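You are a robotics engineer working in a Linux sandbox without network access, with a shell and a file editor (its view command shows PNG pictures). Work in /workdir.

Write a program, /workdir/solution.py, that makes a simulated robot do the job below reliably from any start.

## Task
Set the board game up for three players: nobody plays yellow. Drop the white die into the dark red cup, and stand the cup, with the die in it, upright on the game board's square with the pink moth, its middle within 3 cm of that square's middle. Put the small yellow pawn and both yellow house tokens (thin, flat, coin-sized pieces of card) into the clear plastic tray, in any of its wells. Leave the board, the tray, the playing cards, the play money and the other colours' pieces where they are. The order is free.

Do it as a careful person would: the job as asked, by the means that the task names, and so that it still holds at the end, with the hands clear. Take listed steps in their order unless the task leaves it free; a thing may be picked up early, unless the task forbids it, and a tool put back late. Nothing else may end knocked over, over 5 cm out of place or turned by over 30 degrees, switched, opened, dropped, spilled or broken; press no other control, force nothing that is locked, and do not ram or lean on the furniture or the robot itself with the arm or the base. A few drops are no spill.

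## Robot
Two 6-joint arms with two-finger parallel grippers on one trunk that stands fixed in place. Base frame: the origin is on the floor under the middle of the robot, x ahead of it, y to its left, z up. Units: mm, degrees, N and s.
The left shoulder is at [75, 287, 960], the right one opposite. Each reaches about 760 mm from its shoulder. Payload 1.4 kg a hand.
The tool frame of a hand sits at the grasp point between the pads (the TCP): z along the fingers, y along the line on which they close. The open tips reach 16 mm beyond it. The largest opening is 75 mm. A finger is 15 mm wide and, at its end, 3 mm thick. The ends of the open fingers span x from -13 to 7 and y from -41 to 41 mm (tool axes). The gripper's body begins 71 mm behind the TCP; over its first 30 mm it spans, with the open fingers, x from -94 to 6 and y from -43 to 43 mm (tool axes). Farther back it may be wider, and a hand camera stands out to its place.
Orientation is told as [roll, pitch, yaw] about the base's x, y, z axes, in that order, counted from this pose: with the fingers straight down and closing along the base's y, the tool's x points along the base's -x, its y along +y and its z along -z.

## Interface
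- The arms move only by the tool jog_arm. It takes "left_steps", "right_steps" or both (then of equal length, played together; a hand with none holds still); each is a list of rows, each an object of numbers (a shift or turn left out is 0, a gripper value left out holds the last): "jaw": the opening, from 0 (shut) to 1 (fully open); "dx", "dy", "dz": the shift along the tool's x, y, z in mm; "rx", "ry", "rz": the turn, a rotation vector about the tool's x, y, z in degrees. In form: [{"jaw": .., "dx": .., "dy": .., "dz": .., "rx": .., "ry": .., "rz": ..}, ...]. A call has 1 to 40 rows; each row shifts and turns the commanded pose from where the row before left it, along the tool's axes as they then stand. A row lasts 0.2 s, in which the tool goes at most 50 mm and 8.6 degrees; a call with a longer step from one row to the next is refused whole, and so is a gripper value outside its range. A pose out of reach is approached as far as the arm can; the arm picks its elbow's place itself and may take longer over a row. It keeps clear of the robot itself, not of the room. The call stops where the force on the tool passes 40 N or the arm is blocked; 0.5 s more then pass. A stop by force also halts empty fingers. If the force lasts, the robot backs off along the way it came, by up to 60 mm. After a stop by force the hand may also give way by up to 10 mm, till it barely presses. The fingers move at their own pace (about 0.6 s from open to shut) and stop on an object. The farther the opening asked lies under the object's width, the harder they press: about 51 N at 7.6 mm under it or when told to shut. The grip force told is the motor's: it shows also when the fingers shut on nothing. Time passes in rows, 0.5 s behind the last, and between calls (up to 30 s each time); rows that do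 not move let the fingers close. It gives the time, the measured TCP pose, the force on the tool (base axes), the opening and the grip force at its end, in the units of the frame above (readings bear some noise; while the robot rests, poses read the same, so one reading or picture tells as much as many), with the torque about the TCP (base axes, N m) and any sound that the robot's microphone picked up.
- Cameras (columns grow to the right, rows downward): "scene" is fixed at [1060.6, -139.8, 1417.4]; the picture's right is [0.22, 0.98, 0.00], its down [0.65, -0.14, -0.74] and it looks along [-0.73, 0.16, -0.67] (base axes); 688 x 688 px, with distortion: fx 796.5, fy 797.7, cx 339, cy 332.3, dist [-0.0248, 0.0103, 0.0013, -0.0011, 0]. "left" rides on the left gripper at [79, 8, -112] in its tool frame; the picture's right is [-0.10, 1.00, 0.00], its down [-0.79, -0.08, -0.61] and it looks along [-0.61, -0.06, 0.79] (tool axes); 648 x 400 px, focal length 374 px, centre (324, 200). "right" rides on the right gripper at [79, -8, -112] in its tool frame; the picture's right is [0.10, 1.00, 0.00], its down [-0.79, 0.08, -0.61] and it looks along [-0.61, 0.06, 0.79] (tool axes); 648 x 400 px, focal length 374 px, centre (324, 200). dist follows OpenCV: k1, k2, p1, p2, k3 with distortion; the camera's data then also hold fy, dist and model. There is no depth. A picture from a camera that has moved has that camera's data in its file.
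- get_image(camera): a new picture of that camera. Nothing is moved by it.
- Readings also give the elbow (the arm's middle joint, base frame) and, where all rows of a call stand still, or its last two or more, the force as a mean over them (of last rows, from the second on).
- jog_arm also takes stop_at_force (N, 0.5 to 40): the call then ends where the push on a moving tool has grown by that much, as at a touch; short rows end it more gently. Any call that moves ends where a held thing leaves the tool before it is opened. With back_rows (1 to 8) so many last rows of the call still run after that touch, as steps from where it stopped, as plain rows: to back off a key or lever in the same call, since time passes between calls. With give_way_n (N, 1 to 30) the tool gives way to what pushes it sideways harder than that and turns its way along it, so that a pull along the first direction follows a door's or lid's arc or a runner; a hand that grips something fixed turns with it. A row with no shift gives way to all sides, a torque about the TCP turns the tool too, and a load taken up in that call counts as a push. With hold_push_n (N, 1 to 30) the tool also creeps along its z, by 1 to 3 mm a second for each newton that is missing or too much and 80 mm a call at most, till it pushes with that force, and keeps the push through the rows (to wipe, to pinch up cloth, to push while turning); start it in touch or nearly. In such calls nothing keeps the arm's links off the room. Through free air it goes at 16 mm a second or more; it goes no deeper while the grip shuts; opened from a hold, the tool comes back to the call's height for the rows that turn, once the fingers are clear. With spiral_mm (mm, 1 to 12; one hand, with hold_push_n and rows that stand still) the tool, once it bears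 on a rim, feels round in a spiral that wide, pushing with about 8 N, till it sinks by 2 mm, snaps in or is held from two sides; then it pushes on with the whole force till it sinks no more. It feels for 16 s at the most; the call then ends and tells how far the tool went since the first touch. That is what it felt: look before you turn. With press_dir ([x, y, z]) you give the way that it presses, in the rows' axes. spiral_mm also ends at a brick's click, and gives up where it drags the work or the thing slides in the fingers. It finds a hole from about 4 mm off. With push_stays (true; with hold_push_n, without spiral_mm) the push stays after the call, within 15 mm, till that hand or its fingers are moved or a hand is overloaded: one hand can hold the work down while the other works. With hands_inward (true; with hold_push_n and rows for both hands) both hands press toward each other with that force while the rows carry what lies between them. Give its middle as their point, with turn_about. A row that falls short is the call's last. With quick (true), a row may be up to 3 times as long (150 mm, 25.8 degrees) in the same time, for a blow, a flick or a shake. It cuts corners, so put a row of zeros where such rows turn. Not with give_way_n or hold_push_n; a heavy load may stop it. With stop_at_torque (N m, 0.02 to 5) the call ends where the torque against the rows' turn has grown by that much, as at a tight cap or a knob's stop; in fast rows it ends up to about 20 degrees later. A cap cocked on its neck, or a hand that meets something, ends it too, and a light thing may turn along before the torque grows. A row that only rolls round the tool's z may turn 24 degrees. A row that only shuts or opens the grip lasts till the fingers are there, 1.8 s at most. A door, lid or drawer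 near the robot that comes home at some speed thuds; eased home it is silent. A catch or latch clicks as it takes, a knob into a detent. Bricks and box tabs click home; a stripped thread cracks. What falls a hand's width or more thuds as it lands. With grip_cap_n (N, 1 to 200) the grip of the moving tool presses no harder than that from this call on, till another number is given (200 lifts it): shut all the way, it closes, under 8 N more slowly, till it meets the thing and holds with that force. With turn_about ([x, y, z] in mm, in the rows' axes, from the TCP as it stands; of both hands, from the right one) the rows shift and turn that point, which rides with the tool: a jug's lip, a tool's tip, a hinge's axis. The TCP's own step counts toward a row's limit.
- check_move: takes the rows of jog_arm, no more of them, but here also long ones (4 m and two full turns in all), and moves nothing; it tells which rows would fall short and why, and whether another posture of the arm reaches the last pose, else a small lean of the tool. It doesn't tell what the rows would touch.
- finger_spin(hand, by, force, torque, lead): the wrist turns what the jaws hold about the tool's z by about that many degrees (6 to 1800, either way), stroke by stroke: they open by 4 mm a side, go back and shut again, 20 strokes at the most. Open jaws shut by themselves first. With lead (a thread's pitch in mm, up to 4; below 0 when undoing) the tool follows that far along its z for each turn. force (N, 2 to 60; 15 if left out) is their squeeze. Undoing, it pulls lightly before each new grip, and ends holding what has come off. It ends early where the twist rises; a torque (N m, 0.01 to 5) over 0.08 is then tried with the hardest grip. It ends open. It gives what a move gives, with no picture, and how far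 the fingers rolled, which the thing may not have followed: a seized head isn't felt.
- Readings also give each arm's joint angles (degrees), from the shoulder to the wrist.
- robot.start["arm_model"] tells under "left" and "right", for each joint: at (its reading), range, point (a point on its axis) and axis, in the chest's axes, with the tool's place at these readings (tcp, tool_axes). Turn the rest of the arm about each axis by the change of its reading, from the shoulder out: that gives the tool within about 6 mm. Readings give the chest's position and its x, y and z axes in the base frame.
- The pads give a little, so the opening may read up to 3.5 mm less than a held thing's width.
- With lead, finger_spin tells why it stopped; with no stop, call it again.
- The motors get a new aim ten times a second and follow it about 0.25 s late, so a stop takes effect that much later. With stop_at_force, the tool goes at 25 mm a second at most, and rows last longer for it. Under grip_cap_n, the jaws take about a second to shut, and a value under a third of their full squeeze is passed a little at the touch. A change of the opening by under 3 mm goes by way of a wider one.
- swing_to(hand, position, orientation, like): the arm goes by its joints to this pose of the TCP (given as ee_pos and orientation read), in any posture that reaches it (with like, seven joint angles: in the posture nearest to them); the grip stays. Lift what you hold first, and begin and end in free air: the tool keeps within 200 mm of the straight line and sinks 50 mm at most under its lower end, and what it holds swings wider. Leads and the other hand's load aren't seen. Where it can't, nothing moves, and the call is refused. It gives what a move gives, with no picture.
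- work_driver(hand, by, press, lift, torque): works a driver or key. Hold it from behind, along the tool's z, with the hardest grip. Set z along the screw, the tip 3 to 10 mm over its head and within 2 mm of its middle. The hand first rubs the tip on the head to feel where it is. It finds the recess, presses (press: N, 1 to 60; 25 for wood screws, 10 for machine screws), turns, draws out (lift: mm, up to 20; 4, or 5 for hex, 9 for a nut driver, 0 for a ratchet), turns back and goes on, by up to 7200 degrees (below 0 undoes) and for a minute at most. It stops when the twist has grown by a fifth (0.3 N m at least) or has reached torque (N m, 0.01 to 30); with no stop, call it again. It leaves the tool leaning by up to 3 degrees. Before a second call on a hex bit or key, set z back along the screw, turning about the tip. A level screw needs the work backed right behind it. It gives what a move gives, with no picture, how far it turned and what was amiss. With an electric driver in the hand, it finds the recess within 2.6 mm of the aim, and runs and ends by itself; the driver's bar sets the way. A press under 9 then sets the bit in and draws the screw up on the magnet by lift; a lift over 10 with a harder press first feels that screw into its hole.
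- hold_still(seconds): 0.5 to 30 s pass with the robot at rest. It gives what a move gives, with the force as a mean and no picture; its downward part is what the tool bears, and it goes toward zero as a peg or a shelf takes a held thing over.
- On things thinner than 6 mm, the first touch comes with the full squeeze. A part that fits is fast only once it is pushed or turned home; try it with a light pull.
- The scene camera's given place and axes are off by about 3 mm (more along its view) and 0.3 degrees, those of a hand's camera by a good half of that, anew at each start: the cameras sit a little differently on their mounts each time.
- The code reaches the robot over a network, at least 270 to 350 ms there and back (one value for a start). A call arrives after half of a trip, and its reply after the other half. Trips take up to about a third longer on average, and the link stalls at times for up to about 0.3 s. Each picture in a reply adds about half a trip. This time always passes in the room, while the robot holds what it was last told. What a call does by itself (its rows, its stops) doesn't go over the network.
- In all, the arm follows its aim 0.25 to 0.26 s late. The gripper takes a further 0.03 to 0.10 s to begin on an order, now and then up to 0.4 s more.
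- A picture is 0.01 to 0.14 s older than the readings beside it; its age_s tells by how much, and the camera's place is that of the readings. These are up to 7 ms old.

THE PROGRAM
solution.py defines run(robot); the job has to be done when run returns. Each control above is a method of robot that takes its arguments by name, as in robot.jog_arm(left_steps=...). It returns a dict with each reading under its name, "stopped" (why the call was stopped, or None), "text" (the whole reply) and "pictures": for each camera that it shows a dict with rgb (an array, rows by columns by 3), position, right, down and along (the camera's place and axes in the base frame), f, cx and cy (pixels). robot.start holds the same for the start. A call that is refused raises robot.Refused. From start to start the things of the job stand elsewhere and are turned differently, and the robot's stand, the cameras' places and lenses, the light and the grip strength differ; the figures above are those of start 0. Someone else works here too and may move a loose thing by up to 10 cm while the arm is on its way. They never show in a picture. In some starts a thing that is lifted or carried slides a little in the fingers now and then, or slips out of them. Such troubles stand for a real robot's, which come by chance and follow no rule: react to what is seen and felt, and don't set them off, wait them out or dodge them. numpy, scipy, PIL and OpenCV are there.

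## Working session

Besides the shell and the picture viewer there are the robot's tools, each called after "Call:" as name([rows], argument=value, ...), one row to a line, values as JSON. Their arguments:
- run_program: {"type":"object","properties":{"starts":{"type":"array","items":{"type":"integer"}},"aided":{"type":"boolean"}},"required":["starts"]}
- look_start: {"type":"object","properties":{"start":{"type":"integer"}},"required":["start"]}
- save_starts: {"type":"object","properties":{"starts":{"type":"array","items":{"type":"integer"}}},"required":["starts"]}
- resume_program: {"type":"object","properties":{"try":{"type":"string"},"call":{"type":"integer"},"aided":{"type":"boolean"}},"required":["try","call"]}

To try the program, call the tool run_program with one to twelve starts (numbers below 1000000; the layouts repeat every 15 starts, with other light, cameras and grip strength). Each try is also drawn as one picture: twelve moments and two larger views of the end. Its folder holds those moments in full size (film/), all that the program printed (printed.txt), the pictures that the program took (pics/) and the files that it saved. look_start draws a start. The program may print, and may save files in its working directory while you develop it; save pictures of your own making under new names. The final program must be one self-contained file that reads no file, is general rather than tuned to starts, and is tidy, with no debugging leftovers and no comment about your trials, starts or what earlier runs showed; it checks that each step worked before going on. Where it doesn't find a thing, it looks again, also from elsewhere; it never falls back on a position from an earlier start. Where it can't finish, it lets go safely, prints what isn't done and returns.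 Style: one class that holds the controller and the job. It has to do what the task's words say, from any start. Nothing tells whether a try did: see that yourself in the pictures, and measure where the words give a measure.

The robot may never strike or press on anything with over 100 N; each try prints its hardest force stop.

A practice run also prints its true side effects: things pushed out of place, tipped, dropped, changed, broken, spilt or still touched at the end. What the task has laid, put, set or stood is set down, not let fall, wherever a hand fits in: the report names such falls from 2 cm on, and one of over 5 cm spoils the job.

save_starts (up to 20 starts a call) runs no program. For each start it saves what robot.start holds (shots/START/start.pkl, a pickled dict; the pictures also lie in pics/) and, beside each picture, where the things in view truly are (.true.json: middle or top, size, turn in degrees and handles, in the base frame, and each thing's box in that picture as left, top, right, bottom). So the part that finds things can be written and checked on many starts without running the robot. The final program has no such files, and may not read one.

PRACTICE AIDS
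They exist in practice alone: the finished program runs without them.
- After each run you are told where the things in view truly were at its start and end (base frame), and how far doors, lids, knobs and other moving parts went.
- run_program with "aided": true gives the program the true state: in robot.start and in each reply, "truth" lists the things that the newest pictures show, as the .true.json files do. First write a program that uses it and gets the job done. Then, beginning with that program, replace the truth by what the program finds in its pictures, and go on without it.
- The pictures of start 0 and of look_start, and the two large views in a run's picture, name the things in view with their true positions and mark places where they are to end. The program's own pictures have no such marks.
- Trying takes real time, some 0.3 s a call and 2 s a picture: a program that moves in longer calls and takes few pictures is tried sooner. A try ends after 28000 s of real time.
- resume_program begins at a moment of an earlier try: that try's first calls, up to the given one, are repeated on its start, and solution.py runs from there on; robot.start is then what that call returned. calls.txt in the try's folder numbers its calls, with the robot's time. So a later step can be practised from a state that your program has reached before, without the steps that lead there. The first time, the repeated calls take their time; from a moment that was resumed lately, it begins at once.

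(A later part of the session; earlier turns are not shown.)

```bash
cd /workdir && wc -l src/*.py && cat src/40_ctrl.py
```

```text
  178 src/10_head.py
  432 src/20_vision.py
   54 src/30_kinds.py
  718 src/40_ctrl.py
 1382 total


class BoardGameSetter:
    """The controller and the job.

    The hands and the scene camera truly lie somewhat off their readings.  One Kalman
    filter holds these errors together with the places of the things and of the table's
    borders; every picture updates it, and all poses are planned as true poses.
    """

    def __init__(self, robot):
        self.robot = robot
        self.reading = robot.start
        self.command = {hand: self.read_pose(hand) for hand in HANDS}
        self.state, self.covariance = np.zeros(0), np.zeros((0, 0))
        self.error_slots = {"scene": self.add_unknowns([0.3] * 3 + [3.5] * 3)}
        for hand in HANDS:
            self.error_slots[hand] = self.add_unknowns(
                [1.4] * 6 + [0.6] * 3 + [3, 3, 2] + [1.5] * 6 + [0.8] * 3 + HAND_PLAY)
        self.borders = {kind: self.add_unknowns([500, 0.2]) for kind in BORDER_NOISE}
        self.things = []
        self.mirages = []           # what only the scene camera saw and a close look did not
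        self.board = None           # the board's print as the scene camera saw it when the moth was found
        self.looks = 0
        self.vain_searches = Counter()
        self.busy = None            # the hand that is out of its parking place
        self.load = None
        self.approach = None        # the hand and pose that were last aimed at a thing
        self.spoilt = []            # the approaches that ended in a setback
        self.die_released = False
        self.die_in_cup = False

    # ------------------------------------------------------------ estimation

    def add_unknowns(self, spreads, values=0.0):
        slots = np.arange(len(spreads)) + len(self.state)
        self.state = np.pad(self.state, (0, len(spreads)))
        self.covariance = np.pad(self.covariance, (0, len(spreads)))
        self.state[slots] = values
        self.covariance[slots, slots] = np.square(spreads)
        return slots

    def surprise(self, rows, miss, noise):
        """How many standard deviations a measurement lies off its prediction."""
        spread = rows @ self.covariance @ rows.T + noise ** 2 * np.eye(len(miss))
        return np.sqrt(miss @ np.linalg.solve(spread, miss))

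    def absorb(self, rows, miss, noise):
        spread = rows @ self.covariance @ rows.T + noise ** 2 * np.eye(len(miss))
        gain = self.covariance @ rows.T @ np.linalg.inv(spread)
        self.state = self.state + gain @ miss
        self.covariance = self.covariance - gain @ spread @ gain.T

    def read_pose(self, hand):
        return np.r_[self.reading[hand + "_ee_pos"], self.reading[hand + "_orientation"]].astype(float)

    def error_basis(self, camera):
        """Maps the filter's state to the present turn and shift error of a camera or hand."""
        basis = np.zeros((6, len(self.state)))
        if camera == "scene":
            basis[:, self.error_slots[camera]] = np.eye(6)
        else:
            x, y, pitch = (self.read_pose(camera)[[0, 1, 4]] - [430, 0, 0]) / [200, 200, 20]
            axes = joint_axes(self.robot.start["arm_model"][camera], self.reading[camera + "_joint angles"])
            tilt, shift = np.hsplit(np.eye(6), 2)
            basis[:, self.error_slots[camera]] = np.hstack(
                [tilt @ axes.T, np.eye(6), x * shift, y * shift, pitch * tilt, np.eye(6)])
        return basis

    def error(self, camera):
        return self.error_basis(camera) @ self.state

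    def true_pose(self, hand):
        return disturbed(self.read_pose(hand), self.error(hand))

    def corrected(self, shot):
        return moved(shot.view, shot.pivot, self.error(shot.camera))

    def sighting(self, shot, ray, z):
        """Where a ray (camera axes) meets the plane z, and how that depends on the state."""
        view = self.corrected(shot)
        ray = view.axes @ ray
        point = view.place + ray * (z - view.place[2]) / ray[2]
        motion = np.hstack([np.radians(np.cross(np.eye(3), point - shot.pivot).T), np.eye(3)])
        onto_plane = np.column_stack([np.eye(2), -ray[:2] / ray[2]])
        return point[:2], onto_plane @ motion @ self.error_basis(shot.camera)

    # ------------------------------------------------------------ what lies where

    def add_thing(self, kind, xy):
        thing = SimpleNamespace(kind=kind, slots=self.add_unknowns([200, 200], xy), yaw=0.0,
                                score=0.0, seen_by=set(), last_look=0)
        self.things.append(thing)
        return thing

    def forget(self, thing):
        """Forgets a thing; a tray that has moved has taken its contents along."""
        self.things = [other for other in self.things if other is not thing and not (
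            other.kind in FOR_THE_TRAY and thing.kind == "tray" and self.inside(thing, self.place_of(other)))]

    def dismiss(self, thing):
        """Forgets a thing; if it is small and no hand has seen it, the scene camera is not believed again."""
        self.forget(thing)
        if thing.seen_by == {"scene"} and thing.kind not in LARGE_KINDS:
            self.mirages.append(thing)

    def unsettle(self, thing, spread):
        self.covariance[thing.slots, thing.slots] += spread ** 2

    def place_of(self, thing):
        return self.state[thing.slots]

    def border_x(self, kind, y):
        offset, slope = self.state[self.borders[kind]]
        return offset + slope * y

    def every(self, *kinds):
        return [thing for thing in self.things if thing.kind in kinds]

    def inside(self, tray, xy, margin=0):
        return (np.abs((xy - self.place_of(tray)) @ plane_turn(tray.yaw)) - margin < TRAY_HALF).all()

    def in_tray(self, xy, margin=0):
        return any(self.inside(tray, xy, margin) for tray in self.every("tray"))

    def is_stowed(self, thing):
        return thing.kind in FOR_THE_TRAY and self.in_tray(self.place_of(thing))

    def all_stowed(self, kind):
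        things = self.every(kind)
        return len(things) >= FOR_THE_TRAY.get(kind, np.inf) and all(map(self.is_stowed, things))

    def loose(self, kind):
        """The known things of a kind, but for those that are already in the tray."""
        things = [thing for thing in self.every(kind) if not self.is_stowed(thing)]
        if kind == "token" and not self.all_stowed(kind):
            return self.every(PERCHED) or things or self.every(UPENDED)
        return things

    def known(self, kind, near=None):
        """The likeliest loose thing of a kind, or the one nearest to a place."""
        if not self.loose(kind):
            raise Setback(f"no {kind} is in sight")
        if near is None:
            return max(self.loose(kind), key=lambda thing: (len(thing.seen_by), thing.score))
        return min(self.loose(kind), key=lambda thing: distance(self.place_of(thing), near))

    def clearance(self, points, ignore=None):
        """The least gap between a set of points (or each of many sets) and the known things."""
        least = np.full(points.shape[:-2], np.inf)
        for thing in self.things:
            if thing is ignore:
                continue
            kind = KINDS[thing.kind]
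            local = (points[..., :2] - self.place_of(thing)) @ plane_turn(thing.yaw)
            gap = np.linalg.norm(np.maximum(np.abs(local) - kind.half, 0), axis=-1) - kind.radius
            for middle, half in WELLS if thing.kind == "tray" else []:
                gap = np.maximum(gap, (half - np.abs(local - middle)).min(-1))
            least = np.minimum(least, np.maximum(gap, points[..., 2] - TABLE_Z - kind.top).min(-1))
        return least

    # ------------------------------------------------------------ looking

    def shoot(self, camera):
        view = make_view(self.robot.get_image(camera=camera)["pictures"][camera])
        self.looks += 1
        if camera == "scene":
            return SimpleNamespace(camera=camera, view=view, pivot=view.place)
        pose = self.read_pose(camera)
        for solid in hand_solids(self.opening(camera)):
            hide(view, in_base(pose, solid))
        play = self.error_slots[camera][-6:]
        self.state[play] = 0
        self.covariance[play] = self.covariance[:, play] = 0
        self.covariance[play, play] = np.square(HAND_PLAY)
        return SimpleNamespace(camera=camera, view=view, pivot=pose[:3])

    def note_borders(self, shot):
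        for kind, slots in self.borders.items():
            view = self.corrected(shot)
            points = find_border(view, kind)
            for ray in [] if points is None else (at_height(points, TABLE_Z) - view.place) @ view.axes:
                (x, y), rows = self.sighting(shot, ray, TABLE_Z)
                rows = -rows[:1]
                rows[0, slots] = 1, y
                miss = np.array([x - self.border_x(kind, y)])
                if self.surprise(rows, miss, BORDER_NOISE[kind]) < 4:
                    self.absorb(rows, miss, BORDER_NOISE[kind])

    def is_mimicked(self, kind, xy):
        """Whether a find lies where the board's print, or a token seen at a wrong height, would look like it."""
        if kind == "token":
            return any(distance(self.place_of(token), xy) < 35 for token in self.every(PERCHED))
        return kind in ("die", UPENDED) and any(on_board(self.place_of(moth), xy, 8) for moth in self.every("moth"))

    def plausible(self, camera, kind, xy):
        """Whether a find lies on the table and is neither a known mirage nor something else."""
        others = [mirage for mirage in self.mirages if camera == "scene" and mirage.kind == kind]
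        if kind == PERCHED:
            return self.in_tray(xy, 10)
        if (kind == UPENDED or (kind, camera) == ("die", "scene")) and self.in_tray(xy, 10):
            return False
        if kind == UPENDED:
            others += self.every(*FOR_THE_TRAY)
        return xy[0] > self.border_x("edge", xy[1]) - 10 and not self.is_mimicked(kind, xy) and all(
            distance(self.place_of(other), xy) > (25 if kind == UPENDED else 12) for other in others)

    def finds(self, shot, kind, area):
        view = self.corrected(shot)
        followed = (kind, shot.camera) == ("moth", "scene") and self.board and follow_moth(view, self.board)
        found = followed or KINDS[kind].find(view, area)
        return view, [find for find in found if self.plausible(shot.camera, kind, find.xy)]

    def note_things(self, shot, kind, area):
        """Enters what a picture shows of one kind of thing, and forgets what is gone."""
        view, finds = self.finds(shot, kind, area)
        seen, unseen = [], self.every(kind)
        for thing in unseen:
            self.unsettle(thing, 0.3)
        for found in finds:
            z = TABLE_Z + KINDS[kind].seen_at
            ray = (at_height(found.xy, z) - view.place) @ view.axes
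            z += TRAY_FLOOR * (kind in FOR_THE_TRAY and self.in_tray(found.xy))
            noise = KINDS[kind].noise * np.clip(np.linalg.norm(ray) / 500, 0.5, 1.2)

            def compare(known):
                xy, rows = self.sighting(shot, ray, z)
                rows = -rows
                rows[[0, 1], known.slots] = 1
                return rows, xy - self.place_of(known), noise

            thing = min(unseen, key=lambda known: self.surprise(*compare(known)), default=None)
            if thing is None or self.surprise(*compare(thing)) > 3.5:
                if found.score < KINDS[kind].sure:
                    continue
                thing = self.add_thing(kind, found.xy)
            seen.append(thing)
            unseen = [other for other in unseen if other is not thing]
            self.absorb(*compare(thing))
            if shot.camera != "scene" or thing.seen_by <= {"scene"} or kind == "tray":
                thing.yaw, thing.score = found.yaw, found.score
            thing.seen_by.add(shot.camera)
            thing.last_look = self.looks
        for thing in unseen:
            xy = self.place_of(thing)
            replaced = any(kind in LARGE_KINDS or distance(self.place_of(other), xy) < 19 for other in seen)
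            if replaced or self.is_mimicked(kind, xy):
                self.forget(thing)
            elif self.should_show(shot, thing):
                (self.forget if shot.camera == "scene" else self.dismiss)(thing)

    def should_show(self, shot, thing):
        """Whether a picture would show a thing to be picked if that were still in its place."""
        if thing.kind in ("moth", "tray") or self.is_stowed(thing):
            return False
        xy, kind = self.place_of(thing), KINDS[thing.kind]
        if shot.camera == "scene":
            fair = not self.busy and "scene" in thing.seen_by
        else:
            fair = not self.load and distance(xy, shot.pivot) < (50 if thing.kind == "cup" else 90)
        patch = top_view(self.corrected(shot), around(xy, max(kind.radius, 16)), TABLE_Z + kind.top, 2.0)
        return fair and patch.seen.all()

    def look(self, camera, kinds=None):
        """Takes a picture and enters what it shows; the tray is left to the scene camera, heights to the hands."""
        shot = self.shoot(camera)
        self.note_borders(shot)
        shot.view.stripe_x = self.border_x("stripe", 0)
        area = WORK_AREA if camera == "scene" else around(shot.pivot, 220)
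        for kind in kinds or [kind for kind in KINDS if kind != (PERCHED if camera == "scene" else "tray")]:
            self.note_things(shot, kind, area)
            for thing in self.every(kind):
                if kind == "cup":
                    hide(self.corrected(shot), cup_outline(self.place_of(thing)))
                elif kind == "moth" and camera == "scene":
                    self.board = self.board or board_marks(self.corrected(shot), self.place_of(thing))
                    hide(self.corrected(shot), at_height(self.place_of(thing) + BOARD_CORNERS, TABLE_Z))

    def search(self, kind):
        """Unless a thing of a kind is known, the hands look for it along the table, a little elsewhere each time."""
        shift = 40 * self.vain_searches[kind]
        for (x, pitch), y in product(((0, 0), (70, -18)), np.array([10, 190, -170, 370, -330, 500]) - shift):
            if self.loose(kind) or self.all_stowed(kind) or self.vain_searches[kind] >= 4:
                return
            hand = "left" if y > 0 else "right"
            self.travel(hand, np.array([self.border_x("edge", y) + x, y, SEARCH_Z, 0, pitch, 0]), FULL_OPENING)
            self.look(hand, ["tray"] if kind == "tray" else None)
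        self.vain_searches[kind] += 1

    # ------------------------------------------------------------ moving

    def opening(self, hand):
        return self.reading[hand + "_width"]

    def jog(self, hand, commands, opening=None, stride=30.0, rest=1, **options):
        """Takes the commanded pose through some poses, in straight lines."""
        path = [self.command[hand]]
        for pose in commands:
            change = pose - path[-1]
< truncated lines 305-425 >
...a thing or else sliding it; if there are none, it has to be found anew."""
        slides = thing.kind in SLIDES
        with suppress(Setback):
            if not (slides and self.in_tray(self.place_of(thing), CRAMPED)):
                return (*self.plan_grasp(thing, plan_release), GRIPS[thing.kind])
        with suppress(Setback):
            if slides:
                return (*self.plan_touch(thing), SHUT_FINGERS)
        self.dismiss(thing)
        raise Setback(f"no hand can take the {thing.kind} to its place")

    def plan_grasp(self, thing, plan_release):
        """The best grasp from which the same hand can go on to let the thing go."""
        grip = GRIPS[thing.kind]
        poses, costs = [], []
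        for angle, along, cost in grip.holds:
            xy, yaw = self.place_of(thing) + along * heading(thing.yaw), wrapped(thing.yaw + angle)
            for pitch in grip.pitches:
                if thing.kind == "cup":
                    pose = pose_with(HELD_RIM, at_height(xy, TABLE_Z + CUP_HEIGHT), (0, pitch, yaw))
                else:
                    pose = touching_pose((-2, 0, TIP - 5), xy, (0, pitch, yaw))
                tips = in_base(pose, [(0, side * grip.opening / 2, TIP) for side in (-1, 1)])
                overhang = max(self.border_x("edge", xy[1]) + 8 - tips[:, 0].min(), 0)
                poses.append(pose)
                costs.append(cost + 0.6 * abs(pitch - grip.pitch) + overhang * (3 if thing.kind == "token" else 0.3))
        dead_ends = set()
        for hand, pose in self.ranked(HANDS, poses, costs, grip.opening, thing):
            if (hand, pose[4]) not in dead_ends:
                with suppress(Setback):
                    plan_release(hand, pose)
                    return hand, pose
                dead_ends.add((hand, pose[4]))
        raise Setback(f"the {thing.kind} cannot be gripped")

    def way_out(self, token):
        """The direction in which a token finds the most room: in a well if it is perched, else well in reach."""
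        ways = heading(np.arange(0, 360, 10)).T
        ends = at_height(self.place_of(token) + SLIDES[token.kind] * ways, TABLE_Z)
        room = self.clearance(ends[:, None], token)
        usable = (room > 5) & [self.in_tray(end[:2]) == (token.kind == PERCHED) for end in ends]
        if token.kind != PERCHED:
            effort = np.min([strain(hand, np.pad(ends, ((0, 0), (0, 3)))) for hand in HANDS], 0)
            room = np.min([room, ends[:, 0] - self.border_x("edge", ends[:, 1]), CRAMPED + REACH * (1 - effort)], 0)
        return ways[np.lexsort((room, usable))[-1]]

    def plan_touch(self, token):
        """Shut fingertips on top of a token: on its middle if they fit there, else toward its free side."""
        place, way = self.place_of(token), self.way_out(token)
        options = list(product((0, 3, 6, 9), (0, -10, -20, -30), range(-120, 121, 10)))
        poses = [touching_pose((0, 0, TIP), place + off * way, (0, pitch, yaw)) for off, pitch, yaw in options]
        poses = raised(np.array(poses), KINDS[token.kind].top + 0.5)
        return self.best(HANDS, poses, [off ** 2 / 4 - pitch / 2 for off, pitch, _ in options], 0, token)

    def plan_in_cup(self, hand, _grasp):
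        """The fingers' wedge stands upright in the cup's mouth."""
        mouth = at_height(self.place_of(self.known("cup")), TABLE_Z + CUP_HEIGHT)
        leans = [(0, pitch, yaw) for pitch in (-18, -24, -30) for yaw in range(-120, 121, 15)]
        poses = [pose_with((-8, 0, -6), mouth, lean) for lean in leans]
        return self.best([hand], poses, [-lean[1] for lean in leans], DIE_SIDE, self.known("cup"))[1]

    def plan_on_moth(self, hand, grasp):
        """The cup keeps the pitch that it was taken with, and so stays upright."""
        foot = at_height(self.place_of(self.known("moth")), TABLE_Z + 1)
        cup_foot = HELD_RIM + tool_axes(grasp).T @ (0, 0, -CUP_HEIGHT)
        poses = [pose_with(cup_foot, foot, (0, grasp[4], yaw)) for yaw in range(-120, 121, 15)]
        cup = next(iter(self.every("cup")), None)
        return self.best([hand], poses, np.zeros(len(poses)), FULL_OPENING, cup)[1]

    def plan_in_tray(self, hand, _grasp):
        """A free spot on a well's floor, rather over the grey table, where yellow things show."""
        tray = self.known("tray")
        spots = np.array([np.add(middle, (x, y)) for middle, half in WELLS
                          for x in np.arange(20 - half[0], half[0] - 19, 10.5)
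                          for y in np.arange(20 - half[1], half[1] - 19, 12.5)])
        spots = self.place_of(tray) + spots @ plane_turn(tray.yaw).T
        room = self.clearance(at_height(spots, TABLE_Z)[:, None])
        on_stripe = spots[:, 0] > self.border_x("stripe", spots[:, 1]) - 20
        spot_costs = 1.5 * np.maximum(30 - room, 0) + 15 * on_stripe
        poses, costs = [], []
        for pitch in (0, -10, -20, -30):
            for yaw in range(-90, 91, 30):
                # Just clear of the floor, since the light tray slides at a touch.
                low = raised(touching_pose((0, 0, TIP), (0, 0), (0, pitch, yaw)), TRAY_FLOOR + 4 - pitch / 8)
                poses += list(low + np.pad(spots, ((0, 0), (0, 4))))
                costs += list(spot_costs - 0.3 * pitch)
        return self.best([hand], poses, costs, 30)[1]

    # ------------------------------------------------------------ picking and placing

    def close_in(self, kind, plan_release):
        """Brings a hand to just above a thing of a kind, looking again at each stage of the way."""
        thing = self.known(kind)
        for _ in range(4):
            hand, pose, grip = self.plan_approach(thing, plan_release)
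            for close in (False, True):
                self.approach = hand, pose
                self.travel(hand, raised(pose, grip.over + 16) if close else lookout(pose), grip.opening)
                self.look(hand)
                thing, aimed = self.known(kind, self.place_of(thing)), pose
                new_hand, pose, new_grip = self.plan_approach(thing, plan_release)
                if new_hand != hand or new_grip is not grip or distance(pose, aimed) > 40:
                    break
            else:
                near = np.linalg.norm((pose - aimed)[:3]) < 12 and np.abs(pose - aimed)[3:].max() < 16
                if near and thing.last_look == self.looks:
                    return hand, pose, thing, grip
        raise Setback(f"the {thing.kind} does not show from close by")

    def slide(self, hand, pose, token):
        """Draws a token along under the shut fingertips, and looks where it has got to."""
        stroke = (SLIDES[token.kind] + SLIDING_LAG) * self.way_out(token)
        if not self.lower(hand, pose, SHUT_FINGERS.over):
            raise Setback("the fingers did not get down onto the token")
        self.touch_down(hand)
        self.jog(hand, [self.command[hand] + np.pad(stroke, (0, 4))], stride=4)
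        self.forget(token)
        self.rise(hand, TABLE_Z + 80)
        self.look(hand)

    def holding(self):
        least, most = GRIPS[self.load.kind].widths
        return least < self.opening(self.load.hand) < most

    def pick(self, hand, pose, thing, grip):
        kind = thing.kind
        self.unsettle(thing, 10)
        if not self.lower(hand, pose, grip.over):
            raise Setback(f"the fingers did not get down beside the {kind}")
        if kind != "cup":
            self.touch_down(hand)
        self.load = SimpleNamespace(kind=kind, hand=hand, grasp=pose, taken_at=self.true_pose(hand))
        self.forget(thing)
        if kind == "token":
            self.seat_tips(hand)
        self.grip(hand, grip.shut, grip_cap_n=grip.force)
        self.check_load()
        self.go(hand, self.load.taken_at, raised(self.load.taken_at, 15 + SAG), stride=8)
        self.check_load()

    def carry(self, pose, least_lift):
        """Takes the load to above a pose, as low as the things on the way allow."""
        hand, start = self.load.hand, self.true_pose(self.load.hand)
        points = hand_points(self.opening(hand) + 10)
        if self.load.kind == "cup":
            grasp = self.load.grasp
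            outline = cup_outline(in_base(grasp, HELD_RIM)[0, :2])
            points = np.vstack([points, (outline - grasp[:3]) @ tool_axes(grasp)])
        for z in np.arange(pose[2] + least_lift, TRAVEL_Z + 40, 3):
            way = at_least(np.linspace(start, pose, 20), z)
            if self.clearance(in_base(way, points)).min() > 12:
                break
        self.rise(hand, z)
        self.go(hand, way[-1], stride=20)

    def check_load(self):
        if not self.holding():
            raise Setback(f"the {self.load.kind} is not in the fingers")

    def release(self):
        """Opens just enough to let go, and draws the fingers straight up."""
        load, self.load = self.load, None
        self.grip(load.hand, FULL_OPENING if load.kind == "cup" else self.opening(load.hand) + 10)
        self.go(load.hand, raised(self.true_pose(load.hand), GRIPS[load.kind].over + 30), stride=8)

    def let_go_safely(self):
        """Puts what a hand may still hold back where it was taken, and looks around from there."""
        if not self.load:
            return
        self.die_in_cup = self.die_in_cup and self.load.kind != "cup"
        with suppress(Setback, self.robot.Refused):
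            self.reading = self.robot.hold_still(seconds=1.0)
            if self.holding():
                pose = raised(self.load.taken_at, 2)
                self.carry(pose, 15)
                self.lower(self.load.hand, pose, 10)
        with suppress(Setback, self.robot.Refused):
            self.release()
            self.look(self.busy)

    def bring(self, plan_release, kind, least_lift, cameras):
        """Carries the load over its target, and on if that turns out to have moved."""
        for _ in range(4):
            aimed = plan_release(self.load.hand, self.load.grasp)
            place = self.place_of(self.known(kind))
            self.carry(aimed, least_lift)
            self.check_load()
            for camera in cameras:
                self.look(camera, [kind])
                if self.known(kind).last_look == self.looks:
                    break
            shift = self.place_of(self.known(kind)) - place
            if np.linalg.norm(shift) < 8:
                return aimed + np.r_[shift, 0, 0, 0, 0]
        raise Setback(f"the {kind} does not stay in one place")

    # ------------------------------------------------------------ the job

    def drop_die(self):
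        self.search("moth")
        self.search("cup")
        if self.die_released and self.peek_into_cup():
            return
        self.search("die")
        if self.loose("die"):
            self.pick(*self.close_in("die", self.plan_in_cup))
            self.die_released = False
            hand = self.load.hand
            pose = self.bring(self.plan_in_cup, "cup", 42, [hand, "scene"])
            if self.known("cup").last_look != self.looks or not self.lower(hand, pose, 30):
                raise Setback("the fingers did not find the cup's mouth")
            self.check_load()
            self.release()
            self.die_released = True
            self.unsettle(self.known("cup"), 5)
        if not self.peek_into_cup():
            raise Setback("the die does not show in the cup")

    def peek_into_cup(self):
        """Looks down into the cup, from up to three sides; notes and tells whether the die shows."""
        xy = self.place_of(self.known("cup"))
        sight = np.add(CAMERA, 250 * turn([0, -20, 0])[:, 2])
        leans = [(0, pitch, yaw) for pitch in (8, 4, 0) for yaw in range(-120, 121, 15)]
        poses = [pose_with(sight, at_height(xy, TABLE_Z), lean) for lean in leans]
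        yaws = []
        for hand, pose in self.ranked(HANDS, poses, [-lean[1] for lean in leans], FULL_OPENING):
            if not self.die_in_cup and len(yaws) < 3 and all(abs(pose[5] - yaw) >= 45 for yaw in yaws):
                yaws.append(pose[5])
                with suppress(Setback):
                    self.travel(hand, pose, FULL_OPENING)
                self.die_in_cup = shows_die_in_cup(self.corrected(self.shoot(hand)), xy)
        return self.die_in_cup

    def stand_cup(self):
        self.search("moth")
        self.search("cup")
        if self.cup_is_on_moth():
            return
        self.pick(*self.close_in("cup", self.plan_on_moth))
        pose = self.bring(self.plan_on_moth, "moth", 18, ["scene"])
        self.lower(self.load.hand, raised(pose, self.load.taken_at[2] - self.load.grasp[2]), 8)
        self.touch_down(self.load.hand)
        self.check_load()
        self.release()

    def stow(self, kind):
        self.search("tray")
        self.search(kind)
        if self.all_stowed(kind):
            return
        hand, pose, thing, grip = self.close_in(kind, self.plan_in_tray)
        if grip is SHUT_FINGERS:
            self.slide(hand, pose, thing)
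            return
        self.pick(hand, pose, thing, grip)
        pose = self.bring(self.plan_in_tray, "tray", 24, ["scene"])
        if not self.lower(hand, pose, 14):
            raise Setback("the fingers did not get down to the tray's floor")
        self.check_load()
        self.release()
        self.look(hand)

    def cup_is_on_moth(self):
        return any(distance(self.place_of(cup), self.place_of(moth)) < 18
                   for cup in self.every("cup") for moth in self.every("moth"))

    def open_steps(self):
        """What is not yet done, and the step that does it."""
        steps = [("the die is not in the cup", self.die_in_cup, self.drop_die),
                 ("the cup is not on the moth square", self.cup_is_on_moth(), self.stand_cup),
                 ("a yellow token is not in the tray", self.all_stowed("token"), partial(self.stow, "token")),
                 ("the yellow pawn is not in the tray", self.all_stowed("pawn"), partial(self.stow, "pawn"))]
        return {lack: step for lack, done, step in steps if not done}

    def set_up(self):
        """Works through the open steps; one that fails three times makes way for the others."""
        for hand in HANDS:
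            self.park(hand)
        tries = Counter()
        while True:
            self.withdraw()
            self.look("scene")
            steps = self.open_steps()
            lack = min(steps, key=lambda lack: tries[lack] // 3, default=None)
            if lack is None or tries[lack] >= 12:
                break
            tries[lack] += 1
            self.approach = None
            try:
                steps[lack]()
            except (Setback, self.robot.Refused) as trouble:
                print(f"Setback: {trouble}.")
                self.spoilt += [self.approach] if self.approach else []
                self.let_go_safely()
        print("Not done: " + "; ".join(steps) + "." if steps else "The game is set up for three players.")


def run(robot):
    BoardGameSetter(robot).set_up()
```

```bash
cd /workdir && sed -n 300,430p src/40_ctrl.py
```

```text
            count = max(np.linalg.norm(change[:3]) / stride, np.abs(change[3:]).sum() / 7, 1)
            path += list(np.linspace(path[-1], pose, int(np.ceil(count)) + 1)[1:])
        path += [path[-1]] * rest
        rows = []
        for start, end in zip(path, path[1:]):
            back = tool_axes(start).T
            twist = Rotation.from_matrix(back @ tool_axes(end)).as_rotvec(degrees=True)
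            step = np.r_[back @ (end - start)[:3], twist]
            rows.append(dict(zip(("dx", "dy", "dz", "rx", "ry", "rz"), step.tolist())))
        if opening is not None:
            rows[0]["jaw"] = float(np.clip(opening / FULL_OPENING, 0, 1))
        for first in range(0, len(rows), 40):
            self.reading = self.robot.jog_arm(**{hand + "_steps": rows[first:first + 40]}, **options)
            trouble = self.reading["stopped"] or next((key for key in self.reading if "out of reach" in key), None)
            if trouble:
                self.command[hand] = self.read_pose(hand)
                raise Setback(f"a move ended early: {trouble}")
        self.command[hand] = path[-1]

    def go(self, hand, *poses, **options):
        """A free move through true poses; it ends some millimetres off."""
        self.jog(hand, [disturbed(pose, -self.error(hand)) for pose in poses], **options)

    def steer(self, hand, pose, stride):
        """A short move to a true pose that also makes up for the arm's present lag."""
        self.jog(hand, [self.command[hand] + pose - self.true_pose(hand)], stride=stride)

    def grip(self, hand, opening, **options):
        self.jog(hand, [self.command[hand]], opening, rest=5, **options)

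    def rise(self, hand, z):
        pose = self.true_pose(hand)
        if pose[2] < z - SAG:
            self.go(hand, at_least(pose, z + SAG), stride=15, rest=0)

    def travel(self, hand, pose, opening=None):
        """Takes a hand to a pose by a way above all things, the other hand being parked."""
        if self.busy != hand:
            self.withdraw()
        self.busy = hand
        self.rise(hand, TRAVEL_Z)
        self.go(hand, at_least(pose, TRAVEL_Z), opening=opening, rest=int(pose[2] >= TRAVEL_Z))
        if pose[2] < TRAVEL_Z:
            self.go(hand, pose, stride=15)

    def lag(self, hand):
        """How far a hand stands above its command; the soft arm presses with a third of a N per mm."""
        return self.read_pose(hand)[2] - self.command[hand][2]

    def lower(self, hand, pose, over):
        """The last stretch down, slowly; tells whether the hand got there."""
        self.steer(hand, raised(pose, over), stride=6)
        for _ in range(4):
            self.steer(hand, pose, stride=5)
            if self.true_pose(hand)[2] < pose[2] + 3 or self.lag(hand) > 14:
                break
        return self.true_pose(hand)[2] < pose[2] + 7

    def touch_down(self, hand):
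        """Sinks in small steps until the hand no longer follows."""
        for _ in range(5):
            height = self.read_pose(hand)[2]
            self.jog(hand, [raised(self.command[hand], -5)], stride=5)
            if height - self.read_pose(hand)[2] < 2.2 and self.lag(hand) > 10:
                return

    def seat_tips(self, hand):
        """Presses a hand on the table, rolls it until both fingertips bear, and eases off so that they can slide."""
        lag = self.lag(hand)
        self.jog(hand, [pressing(hand, raised(self.command[hand], lag), lag + SEATING_DEPTH)], stride=8)
        sides = set()
        for _ in range(4):
            torque = tool_axes(self.read_pose(hand))[:, 0] @ self.reading[hand + "_wrist_torque"]
            if abs(torque) < SEATING_TORQUE or len(sides) > 1:
                break
            sides.add(np.sign(torque))
            self.jog(hand, [self.command[hand] - [0, 0, 0, np.sign(torque) / len(sides), 0, 0]], rest=2)
        self.jog(hand, [pressing(hand, self.command[hand], -SEATING_DEPTH - 2)], stride=8)

    def park(self, hand):
        pose = PARK[hand]
        self.reading = self.robot.swing_to(hand=hand, position=pose[:3].tolist(), orientation=pose[3:].tolist())
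        self.command[hand] = pose

    def withdraw(self):
        """Takes the busy hand up and back to its parking place."""
        if self.busy:
            with suppress(Setback):
                self.rise(self.busy, TRAVEL_Z)
                self.jog(self.busy, [PARK[self.busy]], stride=45, rest=0)
            self.park(self.busy)
            self.busy = None

    # ------------------------------------------------------------ planning

    def ranked(self, hands, poses, costs, opening, ignore=None):
        """Yields hand and pose for the poses that are in reach and clear of things, the best first."""
        poses, costs = np.array(poses), np.array(costs, float)
        options = []
        for hand in hands:
            effort = strain(hand, poses)
            reached = np.flatnonzero(effort < 1)
            if not len(reached):
                continue
            gap = self.clearance(in_base(poses[reached], hand_points(opening)), ignore)
            yaw, change_of_hands = (self.command[hand][5], 0) if hand == self.busy else (0, 4)
            cost = costs[reached] + 2 * np.maximum(12 - gap, 0) + 80 * np.maximum(effort[reached] - 0.88, 0) \
                + 0.04 * np.abs(poses[reached, 5] - yaw) + change_of_hands
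            for pose in (pose for tried, pose in self.spoilt if tried == hand):
                cost += 20 * np.maximum(1 - np.linalg.norm((poses[reached] - pose) / LIKE_POSES, axis=1), 0)
            options += [(cost[i], hand, poses[reached[i]]) for i in np.flatnonzero(gap > 1)]
        for _, hand, pose in sorted(options, key=lambda option: option[0]):
            yield hand, pose

    def best(self, *choices):
        for option in self.ranked(*choices):
            return option
        raise Setback("no clear pose is in reach")

    def plan_approach(self, thing, plan_release):
        """Hand, pose and grip for taking a thing or else sliding it; if there are none, it has to be found anew."""
        slides = thing.kind in SLIDES
        with suppress(Setback):
            if not (slides and self.in_tray(self.place_of(thing), CRAMPED)):
                return (*self.plan_grasp(thing, plan_release), GRIPS[thing.kind])
        with suppress(Setback):
            if slides:
                return (*self.plan_touch(thing), SHUT_FINGERS)
        self.dismiss(thing)
        raise Setback(f"no hand can take the {thing.kind} to its place")
```

```bash
cd /workdir && cat src/10_head.py src/30_kinds.py; cat build.sh; cat vw.py; ls runs/041_start142 runs/041_start142/pics | head -80
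```

```text
"""Sets the board game up for three players.

The die goes into the dark red cup, the cup onto the board's pink moth square, and the yellow
pawn and both yellow house tokens into the clear tray.  Units: mm, degrees, N.  A pose is
[x, y, z, roll, pitch, yaw] of a hand's TCP; a negative pitch leans the fingers outward.
"""
from collections import Counter
from contextlib import suppress
from functools import partial
from itertools import product
from types import SimpleNamespace

import cv2
import numpy as np
from scipy import ndimage
from scipy.optimize import minimize
from scipy.spatial.transform import Rotation

# The robot.
HANDS = ("left", "right")
JOINTS = [0, 1, 3, 4, 5, 6]             # the readings' third joint does not exist
TOOL_DOWN = np.diag([-1.0, 1.0, -1.0])  # tool axes at zero roll, pitch and yaw
SHOULDERS = {"left": np.array([75.0, 287.0, 960.0]), "right": np.array([75.0, -287.0, 960.0])}
PARK = {"left": np.array([195.0, 320, 1000, 0, 0, 45]), "right": np.array([195.0, -320, 1000, 0, 0, -45])}
WRIST = (-44.0, 0.0, -240.0)            # the forearm's end in tool axes
CAMERA = (79.0, 0.0, -112.0)
REACH, WRIST_TURN = 505.0, 105.0        # from shoulder to wrist; yaw against the arm's direction
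FULL_OPENING = 75.0
TIP = 16.0                              # the fingertips' reach beyond the TCP
# Sections through a finger: tool z, least and greatest tool x, thickness.
FINGER = np.array([[TIP, -6, 6, 3], [-25, -42, 9, 11], [-40, -62, 10, 19],
                   [-48, -96, 10, 23], [-72, -96, 12, 24]])
HAND_PLAY = [0.2] * 3 + [1.0] * 3       # the part of a hand's error that changes with every move
SAG = 5.0                               # how far a rising hand stays under its command

# The table and the things.
TABLE_Z = 740.0
TRAVEL_Z, LOOK_Z, SEARCH_Z = 865.0, 885.0, 925.0
WORK_AREA = (np.array([550.0, 70.0]), (290.0, 480.0))  # middle and half sizes
TOKEN_RADIUS = 10.5
DIE_SIDE = 13.0
PAWN_AXIS_HEIGHT = 5.5
CUP_HEIGHT, CUP_FLOOR, CUP_RIM_RADIUS, CUP_FOOT_RADIUS = 75.0, 3.0, 31.5, 26.0
BOARD_CORNERS = [(x, y) for x in (-33, 400) for y in (-285, 120)]  # from the moth square's middle
TRAY_HEIGHT, TRAY_FLOOR, TRAY_HALF, TRAY_DIVIDER = 26.0, 3.5, (94, 132), -30
# The floors of the tray's wells in its own axes: middle and half sizes.
WELLS = [((0, 50), (82, 70)), ((46, -80), (36, 39)), ((-46, -80), (36, 39))]
DIE_FACES = [[(0, 0)], [(-1, -1), (1, 1)], [(-1, -1), (0, 0), (1, 1)],
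             [(-1, -1), (-1, 1), (1, -1), (1, 1)],
             [(-1, -1), (-1, 1), (0, 0), (1, -1), (1, 1)],
             [(-1, -1), (-1, 0), (-1, 1), (1, -1), (1, 0), (1, 1)]]


class Setback(Exception):
    """A step did not work out; the job goes on from a fresh look."""


# ---------------------------------------------------------------- geometry

def turn(vector):
    """The matrix of a rotation vector given in degrees."""
    return Rotation.from_rotvec(vector, degrees=True).as_matrix()


def heading(angle):
    return np.array([np.cos(np.radians(angle)), np.sin(np.radians(angle))])


def plane_turn(angle):
    """Columns: the x and y axes of a thing turned by this angle."""
    return np.column_stack([heading(angle), heading(angle + 90)])


def wrapped(angle, period=360):
    return (angle + period / 2) % period - period / 2


def at_height(xy, z):
    xy = np.asarray(xy, float)[..., :2]
    return np.concatenate([xy, np.full(xy.shape[:-1] + (1,), float(z))], -1)


def distance(a, b):
    return np.linalg.norm(np.asarray(a)[..., :2] - np.asarray(b)[..., :2], axis=-1)


def tool_axes(pose):
    return Rotation.from_euler("xyz", pose[..., 3:], degrees=True).as_matrix() @ TOOL_DOWN


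def in_base(pose, points):
    """Points given in tool axes, at one pose or at each of many."""
    return np.atleast_2d(points) @ np.swapaxes(tool_axes(pose), -1, -2) + pose[..., None, :3]


def pose_with(tool_point, place, orientation):
    """The pose at which a point of the tool lies at a place."""
    pose = np.r_[place, orientation].astype(float)
    return np.r_[pose[:3] - tool_axes(pose) @ tool_point, orientation]


def touching_pose(tool_point, xy, orientation):
    """The pose with a point of the tool over xy and the fingertips on the table."""
    pose = pose_with(tool_point, at_height(xy, 0), orientation)
    tips = in_base(pose, [(x, 0, TIP) for x in FINGER[0, 1:3]])
    return raised(pose, TABLE_Z - tips[:, 2].min())


def raised(pose, height):
    return pose + np.multiply.outer(height, [0, 0, 1, 0, 0, 0])


def at_least(pose, z):
    return raised(pose, np.maximum(z - pose[..., 2], 0))


def lookout(pose):
    """A high pose from which the hand's camera sees the surroundings of a low one."""
    axes = tool_axes(pose)
    back = axes[:, 2] * (LOOK_Z - pose[2]) / axes[2, 2] + 15 * axes[:, 0]
    return pose + np.r_[back, 0, 0, 0]


def disturbed(pose, error):
    """A pose after a turn (error[:3]) about its TCP and a shift (error[3:])."""
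    axes = turn(error[:3]) @ tool_axes(pose) @ TOOL_DOWN
    roll, pitch, yaw = Rotation.from_matrix(axes).as_euler("xyz", degrees=True)
    return np.r_[pose[:3] + error[3:], roll, pitch, pose[5] + wrapped(yaw - pose[5])]


def pressing(hand, pose, depth):
    """The command that makes a hand on the table push straight down.

    The soft arm yields mostly at its shoulder, so the command has to turn about that.
    """
    arm = pose[:3] - SHOULDERS[hand]
    swing = np.cross((0, 0, 1), arm) * depth / (arm[:2] @ arm[:2])
    return disturbed(pose, np.r_[np.degrees(swing), np.cross(swing, arm)])


def strain(hand, poses):
    """How hard poses are for an arm: over 1 where it cannot reach them from above."""
    arm = in_base(at_least(poses, TRAVEL_Z), WRIST)[..., 0, :] - SHOULDERS[hand]
    twist = poses[..., 5] - np.degrees(np.arctan2(arm[..., 1], arm[..., 0]))
    return np.maximum(np.linalg.norm(arm, axis=-1) / REACH, np.abs(twist) / WRIST_TURN)


def joint_axes(model, angles):
    """The directions of an arm's joint axes at the given joint angles."""
    rotation, axes = np.eye(3), []
    for joint in JOINTS:
        axes.append(rotation @ model["axis"][joint])
        rotation = turn(axes[-1] * (angles[joint] - model["at"][joint])) @ rotation
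    return np.array(axes)


def hand_solids(opening):
    """The gripper as convex solids, each given by its corners in tool axes."""
    def section(row, side):
        z, x0, x1, thickness = row
        return [(x, side * (opening / 2 + y), z) for x in (x0, x1) for y in (0, thickness)]

    solids = [np.array(section(a, side) + section(b, side))
              for side in (-1, 1) for a, b in zip(FINGER, FINGER[1:])]
    body = [(x, y, z) for x in (-96, 10) for y in (-45, 45) for z in (-62, -85)]
    return solids + [np.array(body, float)]


def hand_points(opening):
    """Points all over the outside of the fingers, the gripper's body and the camera."""
    points = []
    for z in (16, 10, 4, -2, -8, -14, -20, -28, -36, -48, -60):
        x0, x1, thickness = (np.interp(-z, -FINGER[:, 0], column) for column in FINGER.T[1:])
        points += [(x, side * (opening / 2 + y), z) for side in (-1, 1) for y in (0, thickness)
                   for x in np.linspace(x0, x1, int((x1 - x0) / 20) + 2)]
    points += [(x, y, -62) for x in np.linspace(-96, 10, 5) for y in (-45, -15, 15, 45)]
    points += [(x, y, -92) for x in (50, 78, 105) for y in (-32, 0, 32)]
    return np.array(points)


# ---------------------------------------------------------------- the kinds of things

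def kind_of_thing(find, sure, seen_at, noise, half, radius, top):
    """A kind's finder, the score that an unexpected find needs, the height at which it is seen,
    how well it is located from half a metre away, and its room: a rounded box up to its top."""
    return SimpleNamespace(find=find, sure=sure, seen_at=seen_at, noise=noise, half=half, radius=radius, top=top)


def grip_of_thing(opening, force, widths, over, holds, pitch=0, pitches=(0, -6, -12, -18, -24, -32), shut=0):
    """The opening to come down with, the squeeze, the openings that mean that it is held, the
    height at which the tips clear it, the ways to hold it (the hand's turn against the thing,
    the point along the thing's x, a cost), the best pitch, the possible ones, and the opening
    to shut to."""
    return SimpleNamespace(opening=opening, force=force, widths=widths, over=over, holds=holds,
                           pitch=pitch, pitches=pitches, shut=shut)


PERCHED, UPENDED = "token on the tray's wall", "upended token"
KINDS = {
    "cup": kind_of_thing(find_cups, 0.6, CUP_HEIGHT / 2, 3.5, (0, 0), CUP_RIM_RADIUS, CUP_HEIGHT),
    "moth": kind_of_thing(find_moths, 0.35, 1.0, 3.0, (0, 0), 20.0, -np.inf),
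    "tray": kind_of_thing(find_trays, 0.55, TRAY_HEIGHT, 3.0, TRAY_HALF, 0.0, TRAY_HEIGHT),
    PERCHED: kind_of_thing(find_perched_tokens, 0.6, TRAY_HEIGHT + 1, 1.5, (0, 0), TOKEN_RADIUS, TRAY_HEIGHT + 1),
    "token": kind_of_thing(find_tokens, 0.42, 1.0, 0.8, (0, 0), TOKEN_RADIUS, 1.0),
    "pawn": kind_of_thing(find_pawns, 0.7, PAWN_AXIS_HEIGHT, 1.5, (8, 0), 6.5, 13.0),
    "die": kind_of_thing(find_dice, 0.78, DIE_SIDE, 1.2, (5, 5), 2.0, DIE_SIDE),
    UPENDED: kind_of_thing(find_upended_tokens, 0.0, TOKEN_RADIUS, 4.0, (0, 0), TOKEN_RADIUS, 2 * TOKEN_RADIUS),
}
LARGE_KINDS = ("cup", "moth", "tray")
FOR_THE_TRAY = {"token": 2, "pawn": 1}
BORDER_NOISE = {"stripe": 0.7, "edge": 1.2}

ALL_ROUND = [(angle, 0, 0) for angle in range(0, 360, 15)]
ALONG_THE_EDGE = [(angle, 0, 8 * heading(angle)[1] ** 2) for angle, _, _ in ALL_ROUND]
GRIPS = {
    # By its rim, with the pads' ends flat on the table. They stop just under its width, so as not to flip it.
    "token": grip_of_thing(38, 18, (18.3, 23), 13, ALONG_THE_EDGE, pitches=[0], shut=17),
    # By its faces it is too thin to show in the opening; a look into the tray tells whether it came along.
    UPENDED: grip_of_thing(46, 12, (-5, 23), 26, ALONG_THE_EDGE),
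    # End to end, or across the rim of its foot: squeezed on its cone, the pawn shoots out.
    "pawn": grip_of_thing(42, 10, (8, 29), 17, [(90, 0, 0), (270, 0, 0), (0, -11, 6), (180, -11, 6)]),
    "die": grip_of_thing(34, 15, (8, 20), 17, ALL_ROUND[::6], pitch=-8),
    "cup": grip_of_thing(FULL_OPENING, 20, (50, 67), 36, ALL_ROUND, pitch=-18),
}
SHUT_FINGERS = SimpleNamespace(opening=0, over=17)
CRAMPED = 30.0                          # a token nearer to the tray than this leaves the open fingers no room
SLIDES = {"token": 40.0, PERCHED: 22.0}  # how far a token is slid: to where it can be gripped, or into a well
SLIDING_LAG = 16.0                      # how far a hand trails its command while it slides something
LIKE_POSES = (40, 40, 40, 15, 15, 45)   # poses that differ by less are apt to fail alike
SEATING_DEPTH = 20.0                    # commanded under the table to press with about 12 N
SEATING_TORQUE = 0.13                   # N m; more than this, and only one fingertip bears
HELD_RIM = (-9.0, 0.0, -14.0)           # the middle of the held cup's rim in tool axes
cd /workdir; cat src/*.py > lib.py
if [ "$1" = final ]; then cp lib.py solution.py; else cat lib.py src_dev.py > solution.py; fi
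import sys,pickle,cv2,numpy as np
from mont import mont
L=pickle.load(open(f'runs/{sys.argv[1]}/log.pkl','rb'))
ims=[]
for a in sys.argv[2:]:
    im=L[int(a)-1]['pic']['rgb'].copy()
    if im.shape[0]>400: im=im[250:650,20:668].copy()
    im=(255*(im/255.)**.75).astype(np.uint8)
    cv2.putText(im,a,(5,25),0,.8,(255,255,0),2); ims.append(im)
mont(ims,3 if len(ims)>4 else 2,'v/m.png',0.8 if len(ims)>4 else 1)
runs/041_start142:
calls.txt
dev.txt
ev.pkl
film
film.png
log.pkl
pics
printed.txt
solution.py

runs/041_start142/pics:
000_left.json
000_left.png
000_right.json
000_right.png
000_scene.json
000_scene.png
003_scene.json
003_scene.png
006_left.json
006_left.png
010_left.json
010_left.png
021_left.json
021_left.png
034_right.json
034_right.png
037_scene.json
037_scene.png
040_right.json
040_right.png
044_right.json
044_right.png
053_scene.json
053_scene.png
065_scene.json
065_scene.png
068_left.json
068_left.png
072_left.json
072_left.png
085_left.json
085_left.png
090_scene.json
090_scene.png
093_left.json
093_left.png
096_left.json
096_left.png
112_scene.json
112_scene.png
119_left.json
119_left.png
123_scene.json
123_scene.png
125_left.json
125_left.png
129_left.json
129_left.png
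146_left.json
146_left.png
150_scene.json
150_scene.png
152_left.json
152_left.png
156_left.json
156_left.png
166_scene.json
166_scene.png
171_left.json
171_left.png
176_scene.json
176_scene.png
178_left.json
178_left.png
181_left.json
181_left.png
199_left.json
199_left.png
```

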